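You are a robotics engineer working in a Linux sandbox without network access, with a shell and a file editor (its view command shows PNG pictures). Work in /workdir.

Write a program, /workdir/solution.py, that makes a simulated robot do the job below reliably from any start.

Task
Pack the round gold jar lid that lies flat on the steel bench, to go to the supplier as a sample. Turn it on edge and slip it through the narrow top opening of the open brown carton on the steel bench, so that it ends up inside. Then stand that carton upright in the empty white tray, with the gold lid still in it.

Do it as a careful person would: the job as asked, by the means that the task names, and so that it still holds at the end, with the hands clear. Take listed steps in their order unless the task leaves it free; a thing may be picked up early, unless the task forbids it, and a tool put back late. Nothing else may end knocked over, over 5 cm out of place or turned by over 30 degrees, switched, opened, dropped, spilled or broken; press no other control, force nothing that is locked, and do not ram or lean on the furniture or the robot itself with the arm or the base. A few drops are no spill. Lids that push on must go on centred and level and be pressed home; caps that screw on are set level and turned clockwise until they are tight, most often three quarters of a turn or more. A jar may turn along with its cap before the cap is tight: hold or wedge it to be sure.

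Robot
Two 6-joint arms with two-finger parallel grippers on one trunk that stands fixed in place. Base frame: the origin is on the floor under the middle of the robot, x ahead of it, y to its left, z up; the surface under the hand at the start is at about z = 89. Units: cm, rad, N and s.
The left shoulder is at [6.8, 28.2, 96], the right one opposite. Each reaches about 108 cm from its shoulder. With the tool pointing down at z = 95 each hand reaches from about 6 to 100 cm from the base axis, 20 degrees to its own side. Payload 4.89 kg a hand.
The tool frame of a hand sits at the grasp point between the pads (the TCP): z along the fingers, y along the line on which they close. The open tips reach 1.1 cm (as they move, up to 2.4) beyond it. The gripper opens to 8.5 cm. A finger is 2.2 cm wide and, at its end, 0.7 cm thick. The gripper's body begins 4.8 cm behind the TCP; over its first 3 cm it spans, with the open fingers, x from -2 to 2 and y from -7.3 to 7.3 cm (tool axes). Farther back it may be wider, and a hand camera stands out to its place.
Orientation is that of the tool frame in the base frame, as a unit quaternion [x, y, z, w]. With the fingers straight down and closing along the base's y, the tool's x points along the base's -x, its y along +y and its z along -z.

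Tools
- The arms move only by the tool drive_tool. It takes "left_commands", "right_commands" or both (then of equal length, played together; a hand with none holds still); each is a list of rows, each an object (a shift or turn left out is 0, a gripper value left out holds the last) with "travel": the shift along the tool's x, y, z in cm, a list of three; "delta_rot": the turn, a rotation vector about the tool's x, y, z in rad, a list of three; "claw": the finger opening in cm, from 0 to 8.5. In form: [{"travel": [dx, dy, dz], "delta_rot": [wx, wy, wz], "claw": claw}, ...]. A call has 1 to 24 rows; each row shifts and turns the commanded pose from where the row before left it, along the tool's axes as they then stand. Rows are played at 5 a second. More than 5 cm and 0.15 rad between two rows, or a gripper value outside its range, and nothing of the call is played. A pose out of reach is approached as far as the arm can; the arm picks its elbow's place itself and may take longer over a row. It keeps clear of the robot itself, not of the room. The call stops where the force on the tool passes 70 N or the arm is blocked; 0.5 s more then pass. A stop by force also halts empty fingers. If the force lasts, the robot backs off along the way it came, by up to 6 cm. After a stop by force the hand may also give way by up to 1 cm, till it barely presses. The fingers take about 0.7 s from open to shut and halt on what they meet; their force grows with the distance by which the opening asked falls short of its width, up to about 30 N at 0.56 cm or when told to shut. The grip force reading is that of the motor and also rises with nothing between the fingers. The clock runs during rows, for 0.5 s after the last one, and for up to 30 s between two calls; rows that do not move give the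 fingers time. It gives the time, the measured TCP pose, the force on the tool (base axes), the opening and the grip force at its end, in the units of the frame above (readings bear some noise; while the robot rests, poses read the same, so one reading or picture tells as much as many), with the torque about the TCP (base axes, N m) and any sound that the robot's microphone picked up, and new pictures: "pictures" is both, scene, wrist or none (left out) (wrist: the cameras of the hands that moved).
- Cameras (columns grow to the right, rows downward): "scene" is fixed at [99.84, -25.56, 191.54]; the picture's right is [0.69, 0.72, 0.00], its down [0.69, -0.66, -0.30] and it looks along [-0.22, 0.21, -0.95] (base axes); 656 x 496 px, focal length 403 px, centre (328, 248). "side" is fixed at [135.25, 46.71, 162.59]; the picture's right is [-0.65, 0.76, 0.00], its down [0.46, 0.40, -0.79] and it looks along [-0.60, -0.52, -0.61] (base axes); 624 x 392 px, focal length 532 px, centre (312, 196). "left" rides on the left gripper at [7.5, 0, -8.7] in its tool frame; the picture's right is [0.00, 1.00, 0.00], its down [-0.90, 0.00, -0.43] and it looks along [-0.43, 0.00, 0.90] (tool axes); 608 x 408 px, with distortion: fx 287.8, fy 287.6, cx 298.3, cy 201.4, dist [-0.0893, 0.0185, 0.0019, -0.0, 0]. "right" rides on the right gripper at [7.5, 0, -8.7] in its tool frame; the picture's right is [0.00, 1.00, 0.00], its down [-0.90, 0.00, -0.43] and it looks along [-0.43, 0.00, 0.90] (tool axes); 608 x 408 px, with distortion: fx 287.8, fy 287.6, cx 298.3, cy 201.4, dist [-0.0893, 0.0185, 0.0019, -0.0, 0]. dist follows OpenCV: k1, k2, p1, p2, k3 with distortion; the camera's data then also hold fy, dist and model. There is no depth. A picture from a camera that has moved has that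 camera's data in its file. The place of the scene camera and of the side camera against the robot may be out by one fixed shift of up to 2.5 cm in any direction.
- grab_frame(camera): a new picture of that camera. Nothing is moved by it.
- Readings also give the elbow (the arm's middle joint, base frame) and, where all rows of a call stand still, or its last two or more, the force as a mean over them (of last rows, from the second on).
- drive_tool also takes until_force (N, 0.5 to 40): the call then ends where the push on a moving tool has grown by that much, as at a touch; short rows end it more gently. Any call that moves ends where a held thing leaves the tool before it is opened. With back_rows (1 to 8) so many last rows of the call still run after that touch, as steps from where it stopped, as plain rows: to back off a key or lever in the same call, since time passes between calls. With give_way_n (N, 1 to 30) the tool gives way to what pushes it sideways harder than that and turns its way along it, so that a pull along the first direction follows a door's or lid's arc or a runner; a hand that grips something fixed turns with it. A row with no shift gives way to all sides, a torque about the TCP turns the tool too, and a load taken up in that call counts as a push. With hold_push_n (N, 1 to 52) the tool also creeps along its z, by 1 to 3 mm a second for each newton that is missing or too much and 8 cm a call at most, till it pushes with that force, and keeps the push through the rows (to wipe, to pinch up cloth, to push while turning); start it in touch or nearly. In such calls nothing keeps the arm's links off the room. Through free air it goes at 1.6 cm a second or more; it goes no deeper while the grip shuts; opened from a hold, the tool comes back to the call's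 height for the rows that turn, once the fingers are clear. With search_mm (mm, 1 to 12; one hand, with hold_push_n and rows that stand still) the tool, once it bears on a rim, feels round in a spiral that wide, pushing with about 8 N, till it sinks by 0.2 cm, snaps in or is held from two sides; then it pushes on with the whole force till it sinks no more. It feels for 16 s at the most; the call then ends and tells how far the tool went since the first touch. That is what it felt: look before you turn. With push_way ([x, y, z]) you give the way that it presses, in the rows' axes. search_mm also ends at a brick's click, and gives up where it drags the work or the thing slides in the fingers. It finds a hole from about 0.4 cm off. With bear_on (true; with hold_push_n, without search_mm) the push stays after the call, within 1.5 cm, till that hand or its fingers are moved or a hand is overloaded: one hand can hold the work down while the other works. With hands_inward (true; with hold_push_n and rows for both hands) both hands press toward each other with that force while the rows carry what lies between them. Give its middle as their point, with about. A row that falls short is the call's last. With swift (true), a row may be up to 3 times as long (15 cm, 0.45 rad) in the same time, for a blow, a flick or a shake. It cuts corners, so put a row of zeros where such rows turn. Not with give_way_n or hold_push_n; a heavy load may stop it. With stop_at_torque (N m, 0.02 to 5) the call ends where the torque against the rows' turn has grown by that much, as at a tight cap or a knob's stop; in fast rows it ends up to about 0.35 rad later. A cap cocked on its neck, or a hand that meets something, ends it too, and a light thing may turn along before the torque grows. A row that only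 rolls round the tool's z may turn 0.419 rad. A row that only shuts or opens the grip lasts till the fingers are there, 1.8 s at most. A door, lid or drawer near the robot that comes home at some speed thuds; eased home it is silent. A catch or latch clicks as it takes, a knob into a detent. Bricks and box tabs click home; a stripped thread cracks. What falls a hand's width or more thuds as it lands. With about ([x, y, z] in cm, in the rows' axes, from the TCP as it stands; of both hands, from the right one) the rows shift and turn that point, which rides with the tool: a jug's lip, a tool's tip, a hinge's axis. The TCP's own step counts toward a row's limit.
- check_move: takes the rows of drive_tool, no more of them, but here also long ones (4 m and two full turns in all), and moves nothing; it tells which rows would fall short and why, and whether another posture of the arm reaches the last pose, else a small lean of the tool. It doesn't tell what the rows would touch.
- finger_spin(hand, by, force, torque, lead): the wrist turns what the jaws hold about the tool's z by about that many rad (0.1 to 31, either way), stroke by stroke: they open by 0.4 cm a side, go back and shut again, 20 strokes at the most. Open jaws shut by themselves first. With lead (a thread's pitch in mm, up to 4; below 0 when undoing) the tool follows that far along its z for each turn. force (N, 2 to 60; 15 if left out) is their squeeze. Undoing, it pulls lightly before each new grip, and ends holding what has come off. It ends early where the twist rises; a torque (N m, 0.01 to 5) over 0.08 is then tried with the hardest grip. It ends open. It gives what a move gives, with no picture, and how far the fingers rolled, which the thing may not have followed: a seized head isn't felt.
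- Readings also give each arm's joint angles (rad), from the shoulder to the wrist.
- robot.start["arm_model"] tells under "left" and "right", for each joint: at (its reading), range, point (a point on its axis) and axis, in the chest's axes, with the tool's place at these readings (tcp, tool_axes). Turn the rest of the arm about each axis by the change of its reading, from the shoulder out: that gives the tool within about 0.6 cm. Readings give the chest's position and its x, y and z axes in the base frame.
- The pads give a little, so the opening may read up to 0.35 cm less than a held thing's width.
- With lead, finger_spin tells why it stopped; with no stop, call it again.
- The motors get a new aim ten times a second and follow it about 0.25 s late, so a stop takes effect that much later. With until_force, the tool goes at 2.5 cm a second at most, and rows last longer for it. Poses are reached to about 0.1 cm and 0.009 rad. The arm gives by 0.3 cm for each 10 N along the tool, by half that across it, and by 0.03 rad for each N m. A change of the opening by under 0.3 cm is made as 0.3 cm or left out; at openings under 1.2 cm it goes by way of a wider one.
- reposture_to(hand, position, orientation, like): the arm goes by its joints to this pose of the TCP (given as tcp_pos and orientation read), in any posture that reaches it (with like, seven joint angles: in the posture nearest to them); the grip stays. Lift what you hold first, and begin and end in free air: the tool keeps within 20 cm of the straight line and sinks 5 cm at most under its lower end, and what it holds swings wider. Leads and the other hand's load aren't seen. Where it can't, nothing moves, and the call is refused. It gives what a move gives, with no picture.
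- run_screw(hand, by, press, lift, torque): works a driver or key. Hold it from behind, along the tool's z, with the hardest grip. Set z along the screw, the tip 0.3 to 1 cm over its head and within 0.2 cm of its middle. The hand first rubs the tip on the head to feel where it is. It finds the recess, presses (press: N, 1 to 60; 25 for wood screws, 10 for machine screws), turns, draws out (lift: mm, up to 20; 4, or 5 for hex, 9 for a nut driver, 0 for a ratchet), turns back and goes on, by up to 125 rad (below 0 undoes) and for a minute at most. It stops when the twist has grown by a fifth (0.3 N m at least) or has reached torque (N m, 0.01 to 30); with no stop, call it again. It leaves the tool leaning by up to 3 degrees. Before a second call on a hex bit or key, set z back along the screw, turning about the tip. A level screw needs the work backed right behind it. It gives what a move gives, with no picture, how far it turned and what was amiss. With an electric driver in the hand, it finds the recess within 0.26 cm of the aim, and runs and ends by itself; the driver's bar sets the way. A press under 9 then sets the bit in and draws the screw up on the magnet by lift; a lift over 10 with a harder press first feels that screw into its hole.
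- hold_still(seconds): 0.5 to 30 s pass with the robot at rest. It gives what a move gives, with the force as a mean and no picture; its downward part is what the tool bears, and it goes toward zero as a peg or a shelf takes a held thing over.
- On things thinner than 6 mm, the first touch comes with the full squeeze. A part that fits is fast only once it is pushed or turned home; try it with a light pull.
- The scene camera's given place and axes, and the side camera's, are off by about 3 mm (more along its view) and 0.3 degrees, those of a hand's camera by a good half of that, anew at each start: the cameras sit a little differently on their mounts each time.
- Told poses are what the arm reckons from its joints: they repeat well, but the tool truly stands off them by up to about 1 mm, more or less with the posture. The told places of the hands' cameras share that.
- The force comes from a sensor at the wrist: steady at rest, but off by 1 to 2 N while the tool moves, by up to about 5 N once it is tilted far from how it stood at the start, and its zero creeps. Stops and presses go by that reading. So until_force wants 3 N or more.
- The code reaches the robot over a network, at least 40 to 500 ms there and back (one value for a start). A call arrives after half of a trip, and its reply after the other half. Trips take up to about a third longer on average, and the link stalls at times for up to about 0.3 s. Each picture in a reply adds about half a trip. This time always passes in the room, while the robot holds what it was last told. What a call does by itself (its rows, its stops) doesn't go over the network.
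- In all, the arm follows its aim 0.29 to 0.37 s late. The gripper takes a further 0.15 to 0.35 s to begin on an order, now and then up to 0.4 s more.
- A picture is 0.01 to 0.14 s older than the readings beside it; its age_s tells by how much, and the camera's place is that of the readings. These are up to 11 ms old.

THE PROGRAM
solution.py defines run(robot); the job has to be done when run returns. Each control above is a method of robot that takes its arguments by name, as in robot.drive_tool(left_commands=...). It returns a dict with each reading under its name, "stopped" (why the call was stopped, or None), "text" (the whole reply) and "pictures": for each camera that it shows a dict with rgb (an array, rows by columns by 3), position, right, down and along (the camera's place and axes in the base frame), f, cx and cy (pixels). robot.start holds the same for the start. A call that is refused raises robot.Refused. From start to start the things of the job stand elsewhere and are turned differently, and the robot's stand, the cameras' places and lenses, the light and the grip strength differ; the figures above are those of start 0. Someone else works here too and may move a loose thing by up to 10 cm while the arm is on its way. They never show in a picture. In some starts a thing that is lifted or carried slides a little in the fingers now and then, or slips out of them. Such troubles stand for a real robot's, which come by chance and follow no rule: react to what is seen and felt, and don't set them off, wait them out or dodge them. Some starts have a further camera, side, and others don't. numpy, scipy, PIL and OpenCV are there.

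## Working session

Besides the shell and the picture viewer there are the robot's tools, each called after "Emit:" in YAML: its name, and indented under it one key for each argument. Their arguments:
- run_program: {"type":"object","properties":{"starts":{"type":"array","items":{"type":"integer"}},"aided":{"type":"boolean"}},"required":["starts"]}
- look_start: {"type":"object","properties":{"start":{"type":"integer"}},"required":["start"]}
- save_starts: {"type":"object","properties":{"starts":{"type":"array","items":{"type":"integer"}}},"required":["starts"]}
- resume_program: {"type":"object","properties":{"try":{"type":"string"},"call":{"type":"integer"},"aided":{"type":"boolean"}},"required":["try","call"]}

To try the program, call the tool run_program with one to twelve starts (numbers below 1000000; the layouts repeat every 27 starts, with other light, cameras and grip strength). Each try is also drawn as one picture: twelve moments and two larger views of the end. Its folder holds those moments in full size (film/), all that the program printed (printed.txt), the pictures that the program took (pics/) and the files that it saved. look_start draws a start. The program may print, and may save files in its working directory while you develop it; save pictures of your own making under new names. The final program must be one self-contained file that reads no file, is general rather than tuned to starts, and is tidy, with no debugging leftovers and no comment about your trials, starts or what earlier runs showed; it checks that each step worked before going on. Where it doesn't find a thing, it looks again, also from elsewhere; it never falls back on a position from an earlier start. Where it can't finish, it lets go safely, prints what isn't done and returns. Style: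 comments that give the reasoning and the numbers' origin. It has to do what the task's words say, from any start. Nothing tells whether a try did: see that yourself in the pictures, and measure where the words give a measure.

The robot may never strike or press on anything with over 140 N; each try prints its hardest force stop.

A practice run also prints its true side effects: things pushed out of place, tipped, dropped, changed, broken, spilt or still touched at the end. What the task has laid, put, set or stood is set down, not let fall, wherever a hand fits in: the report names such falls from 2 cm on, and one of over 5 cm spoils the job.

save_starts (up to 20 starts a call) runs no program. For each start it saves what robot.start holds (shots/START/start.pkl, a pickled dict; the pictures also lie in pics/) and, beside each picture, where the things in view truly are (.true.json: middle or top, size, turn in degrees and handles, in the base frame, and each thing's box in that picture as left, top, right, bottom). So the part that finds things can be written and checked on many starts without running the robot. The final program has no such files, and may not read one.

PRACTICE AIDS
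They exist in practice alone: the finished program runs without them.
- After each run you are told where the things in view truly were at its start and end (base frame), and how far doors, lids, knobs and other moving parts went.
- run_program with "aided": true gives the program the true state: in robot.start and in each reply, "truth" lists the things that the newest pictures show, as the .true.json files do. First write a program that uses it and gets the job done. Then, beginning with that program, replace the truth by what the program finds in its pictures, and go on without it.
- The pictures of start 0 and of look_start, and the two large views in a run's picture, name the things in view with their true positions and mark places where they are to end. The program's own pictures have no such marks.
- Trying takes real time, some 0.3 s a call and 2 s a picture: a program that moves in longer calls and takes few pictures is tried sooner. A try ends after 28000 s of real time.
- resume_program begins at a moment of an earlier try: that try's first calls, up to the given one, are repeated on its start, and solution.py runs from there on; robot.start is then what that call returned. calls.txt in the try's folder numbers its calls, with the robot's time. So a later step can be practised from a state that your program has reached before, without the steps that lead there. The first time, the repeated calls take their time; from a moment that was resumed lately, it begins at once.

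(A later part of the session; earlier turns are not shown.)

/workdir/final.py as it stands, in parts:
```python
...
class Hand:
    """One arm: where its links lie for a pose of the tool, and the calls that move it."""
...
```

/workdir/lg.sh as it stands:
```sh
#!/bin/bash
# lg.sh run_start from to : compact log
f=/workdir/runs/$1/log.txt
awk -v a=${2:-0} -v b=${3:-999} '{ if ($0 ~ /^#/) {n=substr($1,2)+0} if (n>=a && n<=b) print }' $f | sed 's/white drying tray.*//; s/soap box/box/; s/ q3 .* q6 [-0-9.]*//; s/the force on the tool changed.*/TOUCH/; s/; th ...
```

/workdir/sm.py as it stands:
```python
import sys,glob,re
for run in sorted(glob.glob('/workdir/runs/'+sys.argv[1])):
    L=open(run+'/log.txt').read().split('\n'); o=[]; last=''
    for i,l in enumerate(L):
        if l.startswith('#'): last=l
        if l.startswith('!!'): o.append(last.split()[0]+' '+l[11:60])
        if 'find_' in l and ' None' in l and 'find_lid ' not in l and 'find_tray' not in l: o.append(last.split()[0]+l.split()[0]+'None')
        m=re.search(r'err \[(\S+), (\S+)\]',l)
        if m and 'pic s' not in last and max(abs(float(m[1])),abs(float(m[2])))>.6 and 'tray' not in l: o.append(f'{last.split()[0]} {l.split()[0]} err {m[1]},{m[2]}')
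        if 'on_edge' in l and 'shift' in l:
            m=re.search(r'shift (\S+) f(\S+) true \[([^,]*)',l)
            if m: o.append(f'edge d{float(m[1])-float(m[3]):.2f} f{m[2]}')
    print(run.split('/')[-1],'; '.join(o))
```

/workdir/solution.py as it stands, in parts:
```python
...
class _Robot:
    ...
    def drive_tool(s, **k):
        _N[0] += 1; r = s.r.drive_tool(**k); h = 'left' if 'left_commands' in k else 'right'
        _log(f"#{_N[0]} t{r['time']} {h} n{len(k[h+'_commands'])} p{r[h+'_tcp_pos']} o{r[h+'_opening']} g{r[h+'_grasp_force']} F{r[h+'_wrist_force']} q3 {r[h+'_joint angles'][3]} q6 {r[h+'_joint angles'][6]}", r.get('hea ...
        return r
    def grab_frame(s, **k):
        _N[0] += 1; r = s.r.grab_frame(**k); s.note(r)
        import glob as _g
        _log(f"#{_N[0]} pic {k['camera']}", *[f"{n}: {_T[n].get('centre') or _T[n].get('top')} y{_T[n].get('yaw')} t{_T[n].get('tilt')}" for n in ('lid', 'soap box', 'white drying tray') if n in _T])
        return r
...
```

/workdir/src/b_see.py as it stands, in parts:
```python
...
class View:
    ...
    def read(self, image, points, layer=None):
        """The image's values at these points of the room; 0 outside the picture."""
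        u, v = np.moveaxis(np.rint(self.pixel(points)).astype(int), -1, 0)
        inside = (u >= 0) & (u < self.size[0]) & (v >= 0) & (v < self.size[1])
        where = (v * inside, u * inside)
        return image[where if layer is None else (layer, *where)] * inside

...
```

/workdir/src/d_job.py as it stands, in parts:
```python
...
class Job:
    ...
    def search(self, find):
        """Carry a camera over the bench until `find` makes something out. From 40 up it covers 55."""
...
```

```bash
cd /workdir && python3 sm.py '012*' | cut -c1-330; ./lg.sh 012_start221 26 75 | grep -v "find_tray\|find_cutter\|pic side\|>> look" | sed 's/ F\[.*\]//' | cut -c1-120 | tail -62
```

```text
012_start212 #8find_cartonNone; #10find_cartonNone; #12find_cartonNone; #12 the carton is not where it was seen; edge d0.08 f0.62; #42find_cartonNone; #42 things are not where they should be to put the li; edge d0.09 f0.64; #92 the tray has been moved
012_start213 #12 things are not where they should be to take the l; edge d0.10 f0.57
012_start214 edge d0.09 f0.63; #32find_cartonNone; #32 things are not where they should be to put the li; edge d0.11 f0.66; #83 the tray has been moved
012_start215 #30 things are not where they should be to take the l; edge d-0.41 f0.58; #60find_cartonNone; #60 things are not where they should be to put the li; edge d-0.26 f0.56
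012_start217 #12 things are not where they should be to take the l; edge d0.00 f0.59; #63 the tray has been moved
012_start219 #13 things are not where they should be to take the l; #37find_lid_on_edgeNone; #37 the lid does not stand on edge; edge d-0.05 f0.62; #68find_cartonNone; #68 things are not where they should be to put the li; edge d-0.20 f0.63; #123 the tray has been moved
012_start221 #13 things are not where they should be to take the l; #38find_lid_on_edgeNone; #38 the lid does not stand on edge; edge d0.17 f0.65; #67find_cartonNone; #67 things are not where they should be to put the li; #80find_cartonNone; #82find_cartonNone; #84find_cartonNone; #84 the carton is not where it was seen; #91find
012_start223 edge d0.01 f0.64; #52 the tray has been moved
    find_lid [69.85, 27.1, 89.0] err [-0.15, -0.2]
#29 pic scene lid: [70.0, 27.3, 89.7] y-90.0 t0 box: [63.3, 7.8, 94.0] y20.0 t0 
    find_carton [64.01, 7.14, 99.0] y19 f0.63 b0.98 gold 0.00 err [0.71, -0.66]
#30 t66.1 left n4 p[69.72, 28.24, 91.55] o7.03 g0.1   
#31 t68.3 left n7 p[69.66, 28.2, 90.69] o7.03 g0.2  stopped in row 7 (left hand): TOUCH
#32 t69.4 left n1 p[69.63, 28.21, 91.01] o7.03 g0.0   
#33 t72.1 left n3 p[69.62, 28.21, 91.02] o4.71 g29.3   
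#34 t76.7 left n18 p[70.16, 25.98, 94.01] o4.67 g28.3   
#35 t79.2 left n9 p[70.04, 26.07, 92.31] o4.67 g28.1  stopped in row 9 (left hand): TOUCH
#36 t81.2 left n3 p[70.03, 26.08, 92.31] o5.66 g0.1   
#37 t83.2 left n6 p[69.87, 27.43, 91.5] o5.66 g0.0   
#38 pic left lid: [69.8, 24.7, 89.7] y94.0 t180 box: [63.3, 7.8, 94.0] y20.0 t0 
    find_lid_on_edge None
!! SETBACK the lid does not stand on edge
#39 t85.8 left n3 p[69.84, 27.45, 91.51] o8.47 g0.1   
#40 t87.5 left n4 p[69.84, 27.46, 98.49] o8.47 g0.1   
#41 t92.0 left n18 p[53.94, 44.81, 128.09] o8.47 g0.1   
#42 pic scene lid: [69.8, 24.7, 89.7] y94.0 t180 box: [63.3, 7.8, 94.0] y20.0 t0 
#43 pic right lid: [69.8, 24.7, 89.7] y94.0 t180 box: [63.3, 7.8, 94.0] y20.0 t0 
#44 pic left lid: [69.8, 24.7, 89.7] y94.0 t180 box: [63.3, 7.8, 94.0] y20.0 t0 
    find_carton [64.0, 7.15, 99.0] y19 f0.63 b0.99 gold 0.00 err [0.7, -0.65]
    find_lid [70.55, 24.15, 89.0] err [0.75, -0.55]
#46 t100.2 left n11 p[63.88, 4.08, 106.82] o8.47 g0.1   
#47 pic left lid: [69.8, 24.7, 89.7] y94.0 t180 box: [63.3, 7.8, 94.0] y20.0 t0 
    find_carton [63.37, 7.73, 99.0] y20 f0.66 b1.00 gold 0.00 err [0.07, -0.07]
>> take the lid 18 ('left', 'yaw 5.0', 'foot [70.6, 24.2, 89.0]', 'turn 0.0', 'pitch 0.0', 'ease 3.3')
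#48 t108.0 left n24 p[67.5, 20.06, 112.82] o6.99 g0.1   
#49 t113.3 left n22 p[69.29, 28.1, 99.17] o6.99 g0.0   
#50 pic left lid: [69.8, 24.7, 89.7] y94.0 t180 box: [63.3, 7.8, 94.0] y20.0 t0 
    find_lid [69.7, 24.5, 89.0] err [-0.1, -0.2]
#51 t115.5 left n3 p[69.31, 25.59, 93.18] o6.99 g0.1   
#52 pic left lid: [69.8, 24.7, 89.7] y94.0 t180 box: [63.3, 7.8, 94.0] y20.0 t0 
    find_lid [69.65, 24.55, 89.0] err [-0.15, -0.15]
#53 pic scene lid: [69.8, 24.7, 89.7] y94.0 t180 box: [63.3, 7.8, 94.0] y20.0 t0 
    find_carton [64.07, 7.21, 99.0] y19 f0.62 b0.99 gold 0.00 err [0.77, -0.59]
#54 t119.1 left n4 p[69.35, 25.61, 91.5] o6.99 g0.0   
#55 t121.4 left n7 p[69.33, 25.61, 90.71] o6.99 g0.0  stopped in row 7 (left hand): TOUCH
#56 t122.5 left n1 p[69.31, 25.6, 91.01] o6.99 g0.2   
#57 t124.4 left n3 p[69.31, 25.6, 91.0] o4.71 g24.7   
#58 t128.9 left n18 p[71.04, 22.72, 93.95] o4.71 g24.5   
#59 t131.4 left n9 p[71.01, 22.82, 92.22] o4.71 g24.4  stopped in row 9 (left hand): TOUCH
#60 t133.3 left n3 p[71.01, 22.81, 92.22] o5.74 g0.0   
#61 t135.5 left n6 p[70.56, 24.18, 91.52] o5.74 g0.0   
#62 pic left lid: [70.5, 24.0, 91.4] y18.0 t90 box: [63.3, 7.8, 94.0] y20.0 t0 
    find_lid_on_edge [70.64, 23.86, 89.0] shift 0.30 f0.65 true [0.13, -0.09, 2.4]
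#63 t137.2 left n1 p[70.66, 23.84, 91.52] o5.74 g0.0   
#64 t139.7 left n3 p[70.66, 23.83, 91.51] o4.67 g29.5   
#65 t141.4 left n4 p[70.59, 23.91, 97.54] o4.67 g29.4   
@@ shake before put_lid_in
>> put the lid in 2 ('left', 'side -1.0', 'pitch 0.0', 'ease 3.5')
#66 t145.5 left n16 p[62.95, -1.79, 108.24] o4.67 g29.3   
#67 pic left lid: [63.0, -1.6, 108.2] y12.0 t91 box: [63.3, 7.8, 94.0] y20.0 t0 
    find_carton None
!! SETBACK things are not where they should be to put the lid in
#68 t147.6 left n3 p[62.94, -1.78, 112.27] o4.67 g29.5   
#69 t151.1 left n13 p[70.67, 23.83, 95.83] o4.67 g29.2   
#70 t155.2 left n18 p[70.72, 23.92, 91.63] o4.67 g29.1  stopped in row 17 (left hand): TOUCH
#71 t157.3 left n3 p[70.72, 23.91, 91.63] o8.51 g0.0   
#72 t158.8 left n3 p[70.72, 23.91, 91.62] o8.51 g0.0   
#73 t160.5 left n4 p[70.73, 23.93, 98.62] o8.51 g0.1   
#74 t165.4 left n20 p[53.91, 44.82, 127.99] o8.51 g0.1   
#75 pic scene
```

```bash
cd /workdir && ./lg.sh 012_start219 31 37 | cut -c1-120; cat > t14.py <<'E'
import re,glob
for run in sorted(glob.glob('runs/01[0-9]*')):
    L=open(run+'/log.txt').read().split('\n')
    for i,l in enumerate(L):
        if 'find_lid_on_edge' in l:
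            M=[x for x in L[max(0,i-12):i] if re.match(r'#\d+ t',x)]
            k=max(j for j,x in enumerate(M) if 'stopped' in x)
            z=lambda x:float(re.search(r'p\[\S+ \S+ (\S+)\]',x)[1]); o=lambda x:float(re.search(r' o(\S+)',x)[1]); F=lambda x:eval(re.search(r'F(\[.*?\])',x)[1])[2]
            g=[x for x in M[:k] if z(x)<91.5]
            print(run[5:8],run[-3:],'grip z',g and z(g[-1]),g and o(g[-1]),'touch z',z(M[k]),o(M[k]),'dF %.1f'%(F(M[k])-F(M[k-1])),'FELL' if 'None' in l else '',end=' | ')
    print()
E
python3 t14.py | cut -c1-200
```

```text
#31 t66.3 left n1 p[77.71, 25.96, 91.07] o7.04 g0.1 F[1.0, -1.2, -1.3]   
#32 t69.0 left n3 p[77.71, 25.96, 91.08] o4.64 g37.5 F[1.1, -1.4, -1.1]   
#33 t73.5 left n18 p[78.77, 23.36, 93.94] o4.64 g36.7 F[0.3, 0.7, -0.3]   
#34 t75.9 left n9 p[78.8, 23.36, 92.48] o4.64 g37.1 F[0.5, 0.6, -0.1]  stopped in row 8 (left hand): TOUCH
#35 t77.8 left n3 p[78.79, 23.35, 92.48] o5.76 g0.0 F[0.5, 0.9, 0.1]   
#36 t79.9 left n6 p[78.3, 24.61, 91.53] o5.76 g0.1 F[-0.1, 0.5, -0.1]   
#37 pic left lid: [78.9, 21.8, 89.7] y117.0 t180 box: [62.1, 6.0, 94.0] y-122.0 t0 
    find_lid_on_edge None
!! SETBACK the lid does not stand on edge
010 111 grip z 91.17 4.72 touch z 92.45 4.72 dF 1.3  | 
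010 112 grip z 91.04 4.67 touch z 92.22 4.67 dF 1.0  | 
010 117 grip z 90.99 4.73 touch z 92.05 4.63 dF 1.0  | 
010 118 grip z 91.09 4.64 touch z 92.58 4.64 dF 0.8  | 010 118 grip z 91.07 4.67 touch z 92.47 4.67 dF 0.2  | 
011 200 grip z 91.02 4.72 touch z 92.46 4.72 dF 1.3  | 
011 201 grip z 91.08 4.72 touch z 92.68 4.72 dF 0.5  | 
011 202 grip z 91.09 4.67 touch z 92.21 4.67 dF 0.6  | 
011 203 grip z 91.09 4.72 touch z 92.43 4.72 dF 1.4  | 011 203 grip z 91.09 4.72 touch z 92.54 4.72 dF 1.4  | 
011 204 grip z 91.06 4.72 touch z 92.46 4.72 dF 1.1  | 
011 205 grip z 91.11 4.69 touch z 92.3 4.69 dF 1.1  | 
011 206 grip z 91.06 4.71 touch z 92.1 4.67 dF 1.6  | 
011 207 grip z 91.07 4.64 touch z 92.6 4.64 dF 1.6  | 
011 208 grip z 91.06 4.71 touch z 92.36 4.71 dF 0.4  | 
011 209 grip z 91.04 4.69 touch z 92.5 4.69 dF 1.4  | 
011 210 grip z 91.09 4.68 touch z 92.26 4.68 dF 0.0  | 
011 211 grip z 91.12 4.73 touch z 92.24 4.73 dF 0.9  | 
012 212 grip z 91.09 4.71 touch z 92.54 4.71 dF 0.8  | 012 212 grip z 91.11 4.68 touch z 92.51 4.68 dF 0.9  | 
012 213 grip z 91.07 4.72 touch z 92.54 4.72 dF -0.1  | 
012 214 grip z 91.06 4.67 touch z 92.37 4.67 dF 0.9  | 012 214 grip z 91.08 4.71 touch z 92.29 4.71 dF 0.7  | 
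012 215 grip z 91.03 4.68 touch z 92.49 4.68 dF 0.9  | 012 215 grip z 91.06 4.68 touch z 92.43 4.68 dF 0.9  | 
012 217 grip z 91.05 4.68 touch z 92.39 4.68 dF 1.0  | 
012 219 grip z 91.08 4.64 touch z 92.48 4.64 dF 0.2 FELL | 012 219 grip z 91.05 4.72 touch z 92.45 4.72 dF 0.6  | 012 219 grip z 91.1 4.72 touch z 92.51 4.72 dF 0.3  | 
012 221 grip z 91.02 4.71 touch z 92.31 4.67 dF 0.7 FELL | 012 221 grip z 91.0 4.71 touch z 92.22 4.71 dF 0.7  | 
012 223 grip z 91.04 4.72 touch z 92.56 4.72 dF 1.8  | 
```

```bash
cd /workdir && for r in runs/009*; do grep -A3 ">> put the lid" $r/log.txt | grep "pic\|>>" | sed 's/.*(.left., \[.*\], \(.*\))/\1/; s/.*(.right., \[.*\], \(.*\))/\1/; s/#.* lid: \[[^]]*\] y[-0-9.]* \(t[0-9]*\).*/\1/' | tr '\n' ' '; echo; done | cut -c1-100; for r in 212 214 215 219; do grep -A12 "SETBACK things are not where they should be to put" runs/012_start$r/log.txt | grep "pic scene" | head -1 | cut -c1-60; done; for r in 212 214 215 219; do grep -B1 -m1 "on_edge \[" runs/012_start$r/log.txt | head -1| cut -c1-60; done
```

```text
1.0, 0.35 t80 
1.0, 0.35 t80 
-1.0, 0.52 t90 
-1.0, 0.52 t89 
1.0, 0.35 t80 
-1.0, 0.52 t90 
1.0, 0.35 t80 
1.0, 0.35 1.0, 0.35 t80 
1.0, 0.35 1.0, 0.35 1.0, 0.35 1.0, 0.35 t80 
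-1.0, 0.52 t90 -1.0, 0.52 t90 
-1.0, 0.52 t90 
1.0, 0.35 t84 
#50 pic scene lid: [66.0, 35.6, 89.7] y-69.0 t0 soap box: [5
#40 pic scene lid: [71.7, 28.0, 89.7] y-122.0 t0 soap box: [
#68 pic scene lid: [73.7, 12.4, 89.7] y-24.0 t0 soap box: [6
#76 pic scene lid: [79.1, 23.4, 89.7] y90.0 t180 soap box: [
#37 pic left lid: [66.3, 33.2, 91.4] y26.0 t90 soap box: [52
#27 pic left lid: [72.3, 25.9, 91.4] y-162.0 t90 soap box: [
#55 pic left lid: [73.7, 14.4, 91.4] y29.0 t91 soap box: [67
#63 pic left lid: [78.7, 21.7, 91.4] y-154.0 t90 soap box: [
```

```bash
cd /workdir && sed -n 33,37p runs/012_start219/calls.txt | cut -c1-150; cp solution.py /tmp/sol_keep.py; cat final.py > solution.py; cat >> solution.py <<'E'
def run(robot):
    h = Hand(robot, "left")
    def lid(r): print([ (t['centre'], t.get('tilt')) for t in r['truth'] if t['name']=='lid'], r['left_tcp_pos'], r['left_opening'], r['time'])
    h.reply = r = robot.drive_tool(left_commands=[{"claw": 5.7}]*3, pictures="wrist"); lid(r)
    lid(robot.grab_frame(camera="left"))
E
```

```text
33 73.5 s drive_tool
34 75.9 s drive_tool
35 77.8 s drive_tool
36 79.9 s drive_tool
37 80.2 s grab_frame
```

Emit:
resume_program:
  try: "012_start219"
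  call: 34
  aided: true

```text
start 219: the program crashed; ended at 79 s after 2 calls; force stops 0; side effects: none; picture: runs/013_start219/film.png
truly, at the start (base frame, cm): lid middle [78.2, 25.0, 89.7], turned -90.0 degrees; box top [62.1, 6.0, 89.4], turned -122.0 degrees; soap box middle [62.1, 6.0, 94.0], turned -122.0 degrees; white drying tray top [96.6, -27.7, 89.4], turned -41.0 degrees; batch card middle [69.0, -31.0, 89.0], turned -87.0 degrees; soap box flap middle [65.1, 4.2, 100.7], turned to 135.0 degrees (shut 0.0, open 135.0)
truly, at the end (base frame, cm): lid middle [78.9, 21.8, 89.7], turned 117.0 degrees; box top [62.1, 6.0, 89.4], turned -122.0 degrees; soap box middle [62.1, 6.0, 94.0], turned -122.0 degrees; white drying tray top [96.6, -27.7, 89.4], turned -41.0 degrees; soap box flap middle [65.1, 4.2, 100.7], turned to 135.0 degrees (shut 0.0, open 135.0); soap loaf middle [117.9, 23.9, 93.9], turned 14.0 degrees; soap cutter handle middle [101.5, 55.0, 104.9], turned to 74.0 degrees (shut 0.0, open 74.0); soap loaf middle [120.8, 14.6, 93.9], turned 14.0 degrees; batch card middle [69.0, -31.0, 89.0], turned -87.0 degrees
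truly, parts that move: soap box flap turns from 0 (shut) to 135 (open) degrees: 135 at the start, 135 to 135 on the way, 135 at the end; soap cutter handle turns from 0 (shut) to 74 (open) degrees: 74 at the start, 74 to 74 on the way, 74 at the end
[([78.9, 21.8, 89.7], 180)] [78.8, 23.32, 92.49] 5.76 77.8
Traceback (most recent call last):
  File "solution.py", line 1141, in run
    lid(robot.grab_frame(camera="left"))
    ~~~^^^^^^^^^^^^^^^^^^^^^^^^^^^^^^^^^
  File "solution.py", line 1139, in lid
    def lid(r): print([ (t['centre'], t.get('tilt')) for t in r['truth'] if t['name']=='lid'], r['left_tcp_pos'], r['left_opening'], r['time'])
                                                                                               ~^^^^^^^^^^^^^^^^
KeyError: 'left_tcp_pos'
```

```bash
cd /workdir && cat final.py > solution.py; cat >> solution.py <<'E'
def run(robot):
    def lid(r): print([ (t['centre'], t.get('tilt')) for t in r['truth'] if t['name']=='lid'], r.get('left_tcp_pos'), r.get('left_opening'), r.get('left_grasp_force'), r.get('left_wrist_force'))
    lid(robot.grab_frame(camera="left"))
    for c in (4.3, 4.6, 4.9, 5.25, 5.7):
        lid(robot.drive_tool(left_commands=[{"claw": c}]*2, pictures="wrist"))
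E
```

```text
(no output)
```

Emit:
resume_program:
  try: "012_start219"
  call: 34
  aided: true

```text
start 219: the program ran to its end; ended at 85 s after 6 calls; force stops 0; side effects: none; picture: runs/014_start219/film.png
truly, at the start (base frame, cm): lid middle [78.2, 25.0, 89.7], turned -90.0 degrees; box top [62.1, 6.0, 89.4], turned -122.0 degrees; soap box middle [62.1, 6.0, 94.0], turned -122.0 degrees; white drying tray top [96.6, -27.7, 89.4], turned -41.0 degrees; batch card middle [69.0, -31.0, 89.0], turned -87.0 degrees; soap box flap middle [65.1, 4.2, 100.7], turned to 135.0 degrees (shut 0.0, open 135.0)
truly, at the end (base frame, cm): lid middle [80.1, 21.2, 89.7], turned 144.0 degrees; box top [62.1, 6.0, 89.4], turned -122.0 degrees; soap box middle [62.1, 6.0, 94.0], turned -122.0 degrees; white drying tray top [96.6, -27.7, 89.4], turned -41.0 degrees; soap box flap middle [65.1, 4.2, 100.7], turned to 135.0 degrees (shut 0.0, open 135.0); soap loaf middle [117.9, 23.9, 93.9], turned 14.0 degrees; soap cutter handle middle [101.5, 55.0, 104.9], turned to 74.0 degrees (shut 0.0, open 74.0); soap loaf middle [120.8, 14.6, 93.9], turned 14.0 degrees; batch card middle [69.0, -31.0, 89.0], turned -87.0 degrees
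truly, parts that move: soap box flap turns from 0 (shut) to 135 (open) degrees: 135 at the start, 135 to 135 on the way, 135 at the end; soap cutter handle turns from 0 (shut) to 74 (open) degrees: 74 at the start, 74 to 74 on the way, 74 at the end
[([78.2, 24.5, 91.4], 90)] None None None None
[([78.2, 24.5, 91.4], 90)] [78.81, 23.33, 92.49] 4.64 19.8 [0.5, 0.7, 0.1]
[([80.1, 21.2, 89.7], 180)] [78.81, 23.33, 92.49] 4.61 0.0 [0.2, 0.7, 0.1]
[([80.1, 21.2, 89.7], 180)] [78.81, 23.32, 92.49] 4.88 0.0 [0.3, 1.0, -0.3]
[([80.1, 21.2, 89.7], 180)] [78.81, 23.32, 92.49] 5.27 0.0 [0.6, 0.9, 0.0]
[([80.1, 21.2, 89.7], 180)] [78.81, 23.32, 92.49] 5.69 0.1 [0.5, 0.8, -0.2]
```

```bash
cd /workdir && cat build.sh && wc -l src/* && cat src/a_head.py
```

```text
#!/bin/bash
cd /workdir; cat src/a_head.py src/b_see.py src/c_move.py src/d_job.py > final.py
if [ "$1" = dev ]; then cat final.py src/z_dev.py > solution.py; elif [ "$1" = final ]; then cp final.py solution.py; fi
   58 src/a_head.py
  399 src/b_see.py
  222 src/c_move.py
  457 src/d_job.py
   23 src/y_shake.py
   42 src/z_dev.py
 1201 total
"""Slip the gold lid into the open carton, then stand the carton in the white tray.

The lid is taken by its rim with the hand lying low, so that one swing of the
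wrist puts it on edge.  The carton is then carried by its two narrow walls.
Things are found by laying their known outlines over the edges in the pictures,
and are looked at again just before each touch, as they may have been moved.

Lengths are in cm and angles in rad, in the base frame unless said otherwise.
"""
import itertools
from types import SimpleNamespace

import cv2
import numpy as np
from scipy.spatial import Delaunay, cKDTree
from scipy.spatial.transform import Rotation

UP = np.array([0.0, 0.0, 1.0])

# Measures of the things of the job.
BENCH = 89.0
LID_RADIUS, LID_HEIGHT = 2.35, 1.5
CARTON_HALF = (3.62, 1.83)          # half length and half width of the card as it shows
CARTON_HEIGHT = 10.0
FLAP_TIP = (4.57, 2.7)              # out from the mouth's middle and up: 3.7 long, at 45 degrees
TAB_TIP = (3.77, 3.4)               # the tuck tab, 1.1 long, is folded back towards the mouth
TRAY_HALF = (16.3, 11.3)            # to the middle of the rim
TRAY_RIM, TRAY_FLOOR = 2.2, 0.4     # heights over the bench
# The part of the bench where a hand can work; the fixed clutter begins behind it.
WORK_X, WORK_Y = (42.0, 102.0), (-56.0, 56.0)


class Setback(Exception):
    """A step did not work out; the job goes on from a new look at the bench."""


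def length(v):
    return np.linalg.norm(v, axis=-1)


def unit(v):
    return v / length(v)[..., None]


def heading(angle):
    """The level unit vector at this angle from the base's x."""
    return np.stack([np.cos(angle), np.sin(angle), np.zeros_like(angle)], -1)


def wrapped(angle):
    return (angle + np.pi) % (2 * np.pi) - np.pi


def grid(*axes):
    """All combinations of the values given for each coordinate, one in a row."""
    return np.stack(np.meshgrid(*axes, indexing="ij"), -1).reshape(-1, len(axes))
```

```bash
cd /workdir && cat src/b_see.py
```

```text
# ---------------------------------------------------------------- seeing

# A thing counts as found from these mean edge strengths along its outline. One in plain view
# gives 0.5 to 0.7, and the steel's reflections give 0.1 to 0.2.
LID_FIT, CARTON_FIT, TRAY_FIT = 0.38, 0.3, 0.5
MOVED = 13.0        # how far from its last place a thing is sought: 10, and the cameras' doubt


class View:
    """One picture, freed of lens distortion and colour cast, with its edges and colours."""

    TURNS = 12      # edge directions, 15 degrees apart

    def __init__(self, picture):
        rgb = np.ascontiguousarray(picture["rgb"])
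        lens = np.array([[picture["f"], 0, picture["cx"]],
                         [0, picture.get("fy", picture["f"]), picture["cy"]], [0, 0, 1]])
        if "dist" in picture:
            rgb = cv2.undistort(rgb, lens, np.array(picture["dist"], float))
        self.position = np.array(picture["position"], float)
        # Only the hand cameras have a distortion; the fixed ones may stand 2.5 cm off their given place.
        self.doubt = 0.3 if "dist" in picture else 2.5
        self.matrix = lens @ np.array([picture["right"], picture["down"], picture["along"]])
        self.focal = picture["f"]
        self.size = rgb.shape[1::-1]
        rgb = self.balanced(cv2.GaussianBlur(rgb.astype(np.float32), (0, 0), 0.7))
        red, green, blue = np.moveaxis(rgb, -1, 0)
        hue, saturation, self.bright = np.moveaxis(cv2.cvtColor(rgb / 255, cv2.COLOR_RGB2HSV), -1, 0)
        # Kraft card keeps a hue of 28 to 35 degrees and a saturation over 0.4 in any light.
        self.brown = ((hue > 22) & (hue < 42) & (saturation > 0.33)).astype(np.float32)
        self.teal = (hue > 140) & (hue < 185) & (saturation > 0.25) & (self.bright > 0.15)
        self.pale = ((saturation < 0.2) & (self.bright > 0.4)).astype(np.float32)
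        # Gold lacks blue, while its red and green are alike; the factor 1.4 makes card score 0.
        self.gold = (green - blue - 1.4 * np.abs(red - green)) / (green + 25)
        self.edges = self.edge_maps(rgb)

    @staticmethod
    def balanced(rgb):
        """The steel and the tray are grey, which tells the cast. Burnt-out pixels have none."""
        some = rgb[::3, ::3].reshape(-1, 3)
        high, low = some.max(1), some.min(1)
        grey = some[(high > 70) & (high < 240) & (low > 0.55 * high)]
        if len(grey) < 100:
            return rgb
        cast = np.median(grey / grey.mean(1, keepdims=True), 0)
        share = np.clip((255 - rgb.max(2, keepdims=True)) / 30, 0, 1)
        return rgb / (1 + share * (cast - 1))

    def edge_maps(self, rgb):
        """For each direction, from 0 to 1: how much more the colour changes across it than along.

        The change is taken from the structure tensor, so a thin line counts as a step does.
        6 grey levels a pixel give one half: well over the grain and the blurred reflections.
        """
        dx = cv2.Sobel(rgb, cv2.CV_32F, 1, 0, scale=1 / 8)
        dy = cv2.Sobel(rgb, cv2.CV_32F, 0, 1, scale=1 / 8)
        xx, xy, yy = (cv2.GaussianBlur((a * b).mean(2), (0, 0), 0.8)
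                      for a, b in ((dx, dx), (dx, dy), (dy, dy)))
        angles = np.arange(self.TURNS, dtype=np.float32)[:, None, None] * np.pi / self.TURNS
        sin, cos = np.sin(angles), np.cos(angles)
        across = np.sqrt(np.maximum(sin * sin * xx - 2 * sin * cos * xy + cos * cos * yy, 0))
        excess = np.maximum(across - 1.5 * np.roll(across, self.TURNS // 2, 0), 0)
        return excess / (excess + 6)

    def disregard(self, balls):
        """What these balls hide is to count half way between being there and not being there."""
        hidden = np.zeros(self.brown.shape, np.uint8)
        depths = (balls[:, :3] - self.position) @ self.matrix[2]
        for ball, depth in zip(balls[depths > 4], depths[depths > 4]):
            middle = np.rint(self.pixel(ball[:3])).astype(int).tolist()
            cv2.circle(hidden, middle, round(ball[3] * self.focal / depth), 1, -1)
        self.brown[hidden > 0] = 0.5
        self.edges[:, hidden > 0] = 0.3

    def pixel(self, points):
        seen = (points - self.position) @ self.matrix.T
        return seen[..., :2] / np.maximum(seen[..., 2:], 1e-3)

    def on_level(self, pixel, z):
        """The point at height z that this pixel shows."""
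        ray = np.linalg.solve(self.matrix, [*pixel, 1.0])
        return self.position + ray * (z - self.position[2]) / min(ray[2], -1e-3)

    def read(self, image, points, layer=None):
        """The image's values at these points of the room; 0 outside the picture."""
        u, v = np.moveaxis(np.rint(self.pixel(points)).astype(int), -1, 0)
        inside = (u >= 0) & (u < self.size[0]) & (v >= 0) & (v < self.size[1])
        where = (v * inside, u * inside)
        return image[where if layer is None else (layer, *where)] * inside

    def shows(self, points):
        return self.read(self.bright >= 0, points)

    def on_edges(self, points, tangents, edges=None):
        """The edge strength at points of an outline, in the outline's direction there."""
        way = self.pixel(points + 0.1 * tangents) - self.pixel(points)
        layer = np.rint(np.arctan2(way[..., 1], way[..., 0]) * self.TURNS / np.pi).astype(int)
        return self.read(self.edges if edges is None else edges, points, layer % self.TURNS)

    def widened(self, image, slack, place):
        """The image's high values spread by as much as `slack` cm cover at that place."""
        reach = int(np.ceil(slack * self.focal / length(place - self.position)))
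        return cv2.dilate(image, cv2.getStructuringElement(cv2.MORPH_ELLIPSE, (2 * reach + 1,) * 2))

    def widened_edges(self, slack, place):
        """The edges for a rough search in steps of twice the slack."""
        return np.array([self.widened(layer, slack, place) for layer in self.edges])


def placed(points, poses, shift=True):
    """Model points at each of the poses (x, y, z, yaw, pitch about the model's x)."""
    axes = Rotation.from_euler("ZX", poses[:, 3:]).as_matrix()
    return points @ axes.transpose(0, 2, 1) + shift * poses[:, None, :3]


def outline(segments, spacing):
    """Evenly spaced points on the segments, and the segments' directions at them."""
    points, tangents = [], []
    for a, b in np.array(segments, float):
        count = max(1, round(np.linalg.norm(b - a) / spacing))
        points += [a + (b - a) * (i + 0.5) / count for i in range(count)]
        tangents += [unit(b - a)] * count
    return np.array(points), np.array(tangents)


def climb(score, pose, steps, rounds=4):
    """Go to the best of the neighbouring poses until none is better, with ever halved steps."""
    offsets = grid(*[(0, -s, s) if s else (0,) for s in steps])
    for _ in range(rounds):
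        for _ in range(6):
            scores = score(pose + offsets)
            pose = pose + offsets[scores.argmax()]
            if scores.argmax() == 0:
                break
        offsets = offsets / 2
    return pose, scores.max()


def best_of(rated):
    """The thing with the highest rating over 0, from pairs of rating and thing; else None."""
    return max([(0, None), *rated], key=lambda pair: pair[0])[1]


def in_work_area(place):
    return WORK_X[0] < place[0] < WORK_X[1] and WORK_Y[0] < place[1] < WORK_Y[1]


def circle(count):
    """Unit radii and tangents round a level circle."""
    angles = np.arange(count) * 2 * np.pi / count
    return heading(angles), heading(angles + np.pi / 2)


def gold_near(view, middle, radii):
    """How much more golden a disc is than its surroundings, at the most golden of three rings.

    In a lamp's reflection the lid's face burns out, and only its rounded edge stays golden.
    """
    rings = [view.read(view.gold, middle + radii * LID_RADIUS * r) for r in (0.5, 0.85, 0.97, 1.5)]
    return max(ring.mean() for ring in rings[:3]) - max(np.median(rings[3]), 0)


def find_lid(views, near=None):
    """The middle of the flat lying lid's foot, or None: a golden circle of the lid's size."""
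    top = BENCH + LID_HEIGHT - 0.1
    radii, tangents = circle(32)
    ring = radii * (LID_RADIUS - 0.05)
    if near is None:
        area = grid(np.arange(*WORK_X, 0.5), np.arange(*WORK_Y, 0.5), [top])
    else:
        area = grid(*[np.arange(c - MOVED, c + MOVED, 0.4) for c in near[:2]], [top])
    found = []
    for view in views:
        spots = area[view.shows(area)]
        if not len(spots):
            continue
        wide = view.widened_edges(0.2, spots[length(spots - view.position).argmin()])
        rough = view.on_edges(spots[:, None] + ring[::2], tangents[::2], wide).mean(1)
        for _ in range(6):
            spot = spots[rough.argmax()]
            rough[length(spots - spot) < LID_RADIUS] = 0
            spot, fit = climb(lambda s: view.on_edges(s[:, None] + ring, tangents).mean(1),
                              spot, (0.2, 0.2, 0), 3)
            gold = gold_near(view, spot, radii)
            # The lid gives 0.15 to 0.25 of gold; round things that are not golden reach a fit of 0.6.
            rating = fit + 2 * min(gold, 0.2)
            if rating > 0.66 and gold > 0:
                found.append((rating - 0.04 * view.doubt, np.append(spot[:2], BENCH)))
    return best_of(found)


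def find_lid_on_edge(view, foot, yaw):
    """Where along its axis the lid stands that was put on edge at this foot, or None.

    Its near edge shows all round, and of its far edge the top. It may have rolled against
    a finger; that is left out of the result, since the shutting jaws roll it back.
    """
    radii, tangents = circle(40)
    top = radii[:, 1] > 0.5
    points = np.vstack([radii * 2.3 + UP * 0.72, radii[top] * LID_RADIUS - UP * 0.72])
    tangents = np.vstack([tangents, tangents[top]])
    axes = np.array([heading(yaw), heading(yaw + np.pi / 2), UP])

    def score(shifts, edges=None):
        middles = foot + LID_RADIUS * UP + shifts @ axes
        poses = np.column_stack([middles, np.tile((yaw + np.pi / 2, np.pi / 2), (len(middles), 1))])
        return view.on_edges(placed(points, poses), placed(tangents, poses, False), edges).mean(1)

    # From so near, the 0.2 by which the camera may sit off its place has to be allowed for in height too.
    shifts = grid(np.arange(-1.5, 1.55, 0.1), np.arange(-0.7, 0.75, 0.1), np.arange(-0.3, 0.35, 0.1))
    fits = score(shifts, view.widened_edges(0.05, foot))
    best=shifts[fits.argmax()]; m=foot + LID_RADIUS * UP + best @ axes
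    LAST[:] = [fits.max(), best, placed(points, np.array([[*m,yaw + np.pi / 2, np.pi / 2]]))[0], fits[np.abs(shifts[:,0]-best[0])>0.45].max()]
    return foot + shifts[fits.argmax(), 0] * axes[0] if fits.max() > LID_FIT else None

LAST = []


class Carton:
    """A pose of the carton: its mouth's middle, its yaw and its pitch about the long side.

    In the carton's own axes x runs along the mouth, y towards the flap and z up.
    """

    A, B = CARTON_HALF
    # Each panel as a corner and two sides: four walls, mouth, flap and tab. The mouth counts
    # as hiding what lies behind it, since the inside is too dark to show its edges.
    PANELS = np.array([
        [(-A, -B, 0), (2 * A, 0, 0), (0, 0, -CARTON_HEIGHT)],
        [(-A, B, 0), (2 * A, 0, 0), (0, 0, -CARTON_HEIGHT)],
        [(-A, -B, 0), (0, 2 * B, 0), (0, 0, -CARTON_HEIGHT)],
        [(A, -B, 0), (0, 2 * B, 0), (0, 0, -CARTON_HEIGHT)],
        [(-A, -B, 0), (2 * A, 0, 0), (0, 2 * B, 0)],
        [(-A, B, 0), (2 * A, 0, 0), (0, FLAP_TIP[0] - B, FLAP_TIP[1])],
        [(0.2 - A, *FLAP_TIP), (2 * A - 0.4, 0, 0), (0, *np.subtract(TAB_TIP, FLAP_TIP))]])
    CORNER, SIDE_1, SIDE_2 = PANELS.transpose(1, 0, 2)
    EDGE, TANGENT = outline(
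        [(c + s, c + s + t) for c, a, b in PANELS[:2] for s, t in ((0, b), (a, b))]
        + [(c + s, c + s + a) for c, a, b in PANELS[:4] for s in (0, b)]
        + [(c + s, c + s + t) for c, a, b in PANELS[5:] for s, t in ((0, b), (a, b), (b, a))], 0.7)
    SKIN = np.array([c + i * a + j * b for c, a, b in PANELS
                     for i, j in grid(np.linspace(0, 1, 5), np.linspace(0, 1, 5))])
    FINE_SKIN = np.array([c + i * a + j * b for c, a, b in PANELS
                          for i, j in grid(np.linspace(0, 1, 9), np.linspace(0, 1, 13))])
    MOUTH = grid(np.linspace(-2.6, 2.6, 5), (-0.9, 0, 0.9), [0])
    FLAP = grid(np.linspace(-2.6, 2.6, 5), (0.3, 0.55, 0.8), [0]) @ [
        (1, 0, 0), SIDE_2[5], (0, 0, 0)] + (0, B, 0)

    def __init__(self, pose):
        self.pose = np.array(pose, float)
        self.mouth = self.pose[:3]
        self.axes = Rotation.from_euler("ZX", self.pose[3:]).as_matrix()
        self.back = heading(self.pose[3] + np.pi / 2)

    def skin(self):
        return self.FINE_SKIN @ self.axes.T + self.mouth

    def hides(self, points, eye):
        """Which of these points, in the carton's axes, lie behind a panel as seen from the eye."""
        ray = (eye - self.mouth) @ self.axes - points
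        normal = np.cross(self.SIDE_1, self.SIDE_2)
        offset = points[:, None] - self.CORNER
        share = -(offset * normal).sum(2) / (ray @ normal.T + 1e-9)
        hit = offset + share[..., None] * ray[:, None]
        a, b = ((hit * side).sum(2) / (side * side).sum(1) for side in (self.SIDE_1, self.SIDE_2))
        return ((share > 1e-3) & (share < 1) & (a > 0) & (a < 1) & (b > 0) & (b < 1)).any(1)

    def scorer(self, view, edges=None):
        """A function that rates poses near this one by the share of outline that lies on edges."""
        free = ~self.hides(self.EDGE, view.position)
        points, tangents = self.EDGE[free], self.TANGENT[free]
        return lambda poses: view.on_edges(placed(points, poses), placed(tangents, poses, False),
                                           edges).mean(1)

    def brown_share(self, view, poses):
        return view.read(view.brown, placed(self.SKIN[::2] * 0.9, poses)).mean(1)

    def colour(self, view, poses):
        """From 0 to 0.5: the carton's place is brown, and its mouth is darker than its flap."""
        mouth, flap = (view.read(view.bright, placed(p, poses)).mean(1) for p in (self.MOUTH, self.FLAP))
        darker = np.clip(2 * (flap - mouth) / (flap + mouth + 0.01), 0, 1)
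        return 0.35 * self.brown_share(view, poses) + 0.15 * darker

    def gold_inside(self, view):
        """The golden area, in cm2, that shows through the mouth."""
        points = grid(np.arange(-3.1, 3.1, 0.05), np.arange(-1.5, 1.5, 0.05), [0]) @ self.axes.T + self.mouth
        return (view.read(view.gold, points) > 0.08).sum() * 0.05 ** 2

    def refined(self, view, bonus=0.0):
        """The best fit near this pose, after its rating; the rating is 0 if it is no carton."""
        pose, fit = climb(self.scorer(view), self.pose, (0.2, 0.2, 0, 0.04, 0))
        likely = fit > CARTON_FIT and self.brown_share(view, pose[None])[0] > 0.5
        carton = Carton(pose); carton.fit = fit; carton.brown = self.brown_share(view, pose[None])[0]
        return likely * (fit + self.colour(view, pose[None])[0] + bonus), carton


def brown_spots(view, near):
    """Where on the bench the largest brown patches are that may be the carton."""
    mask = cv2.morphologyEx(view.brown.astype(np.uint8), cv2.MORPH_OPEN, np.ones((3, 3)))
    _, _, stats, middles = cv2.connectedComponentsWithStats(mask)
    spots = []
    for stat, middle in zip(stats[1:], middles[1:]):
        spot = view.on_level(middle, BENCH + 8)
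        area = stat[cv2.CC_STAT_AREA] * (np.linalg.norm(spot - view.position) / view.focal) ** 2
        # Even from straight above the carton covers 45 cm2; a third of that will do.
        if area > 15 and in_work_area(spot) and (near is None or length((spot - near)[:2]) < MOVED + 5):
            spots.append((area, spot))
    return [spot for _, spot in sorted(spots, key=lambda s: -s[0])[:3]]


def find_carton(view, tray, last=None):
    """The upright carton, or None. Every yaw is tried round each brown patch near its last place."""
    # Where the hand hides the flap, the carton fits both ways round; then it stands as it stood.
    found = [last.refined(view, 0.1)] if last else []
    for spot in brown_spots(view, last.mouth if last else None):
        wide = view.widened_edges(0.3, spot)
        shifts = grid(np.arange(-5.4, 5.5, 0.6), np.arange(-5.4, 5.5, 0.6), [0], [0], [0])
        rough = []
        for yaw in np.radians(np.arange(0, 360, 10)):
            guess = Carton([*spot[:2], floor_at(spot, tray) + CARTON_HEIGHT, yaw, 0])
            poses = guess.pose + shifts
            colour = guess.colour(view, poses)
            poses, colour = poses[np.argsort(-colour)[:120]], -np.sort(-colour)[:120]
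            scores = guess.scorer(view, wide)(poses) + colour
            rough.append((scores.max(), poses[scores.argmax()]))
        found += [Carton(pose).refined(view) for _, pose in sorted(rough, key=lambda r: -r[0])[:5]]
    return best_of(found)


class Tray:
    """A pose of the tray: the middle of its rim, and its yaw."""

    A, B = TRAY_HALF
    # The straight parts of the rim; its corners are rounded with about 2 cm.
    EDGE, TANGENT = outline([[(2 - A, B, 0), (A - 2, B, 0)], [(2 - A, -B, 0), (A - 2, -B, 0)],
                             [(A, 2 - B, 0), (A, B - 2, 0)], [(-A, 2 - B, 0), (-A, B - 2, 0)]], 1.5)
    FLOOR = grid(np.linspace(-13, 13, 6), np.linspace(-8, 8, 4), [TRAY_FLOOR - TRAY_RIM])

    def __init__(self, pose):
        self.pose = np.array(pose, float)
        self.middle = self.pose[:3]
        self.axes = Rotation.from_euler("Z", self.pose[3]).as_matrix()

    def rim(self):
        return self.EDGE @ self.axes.T + self.middle

    def depth_inside(self, points):
        """How far inside the rim these points lie, seen from above; below 0 outside."""
        return (TRAY_HALF - np.abs((points - self.middle) @ self.axes)[..., :2]).min(-1)


def find_tray(view, last=None, within=MOVED, least_fit=TRAY_FIT):
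    """The tray, or None: a pale rectangle of its size, of which an arm may hide a part."""
    def score(poses, edges=None, every=1):
        return view.on_edges(placed(Tray.EDGE[::every], poses),
                             placed(Tray.TANGENT[::every], poses, False), edges).mean(1)

    def refined(pose, bonus=0.0):
        pose, fit = climb(score, pose, (0.4, 0.4, 0, 0.02, 0), 3)
        tray = Tray(pose); tray.fit = fit
        return (fit > least_fit) * (fit + bonus), tray

    top = [BENCH + TRAY_RIM - 0.1]
    if last is None:
        spots = grid(np.arange(WORK_X[0] + 8, WORK_X[1] + 12, 1.2), np.arange(*WORK_Y, 1.2), top, [0], [0])
    else:
        spots = grid(*[np.arange(c - within, c + within, 1.0) for c in last.middle[:2]], top, [0], [0])
    wide = view.widened_edges(0.6, np.median(spots[:, :3], 0))
    rough = []
    for yaw in np.radians(np.arange(0, 180, 5)):
        poses = spots + (0, 0, 0, yaw, 0)
        poses = poses[view.read(view.pale, placed(Tray.FLOOR, poses)).mean(1) > 0.35]
        if len(poses):
            scores = score(poses, wide, 2)
            rough.append((scores.max(), poses[scores.argmax()]))
    found = [refined(pose) for _, pose in sorted(rough, key=lambda r: -r[0])[:4]]
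    return best_of(found + ([refined(last.pose, 0.1)] if last else []))


def floor_at(place, tray):
    """The height of what a thing stands on at this place."""
    return BENCH + (TRAY_FLOOR if tray and tray.depth_inside(place) > 0 else 0)


def find_cutter(views):
    """Points that fill the teal soap cutter, whose loops arch over the bench near the lid.

    A point counts if it is teal in two views, and in no other view shows something bright behind it.
    """
    points = grid(np.arange(50, 115, 1.2), np.arange(-60, 80, 1.2), np.arange(BENCH + 1, BENCH + 40, 1.2))
    votes, free = 0, False
    for view in views:
        if view.teal.any():
            place = view.on_level(np.argwhere(view.teal).mean(0)[::-1], BENCH + 15)
            teal = view.read(view.widened(view.teal.astype(np.uint8), view.doubt + 0.5, place), points)
            votes, free = votes + teal, free | (teal == 0) & (view.read(view.bright, points) > 0.3)
    return points[np.zeros(len(points), bool) | (votes >= 2) & ~np.asarray(free)]
```

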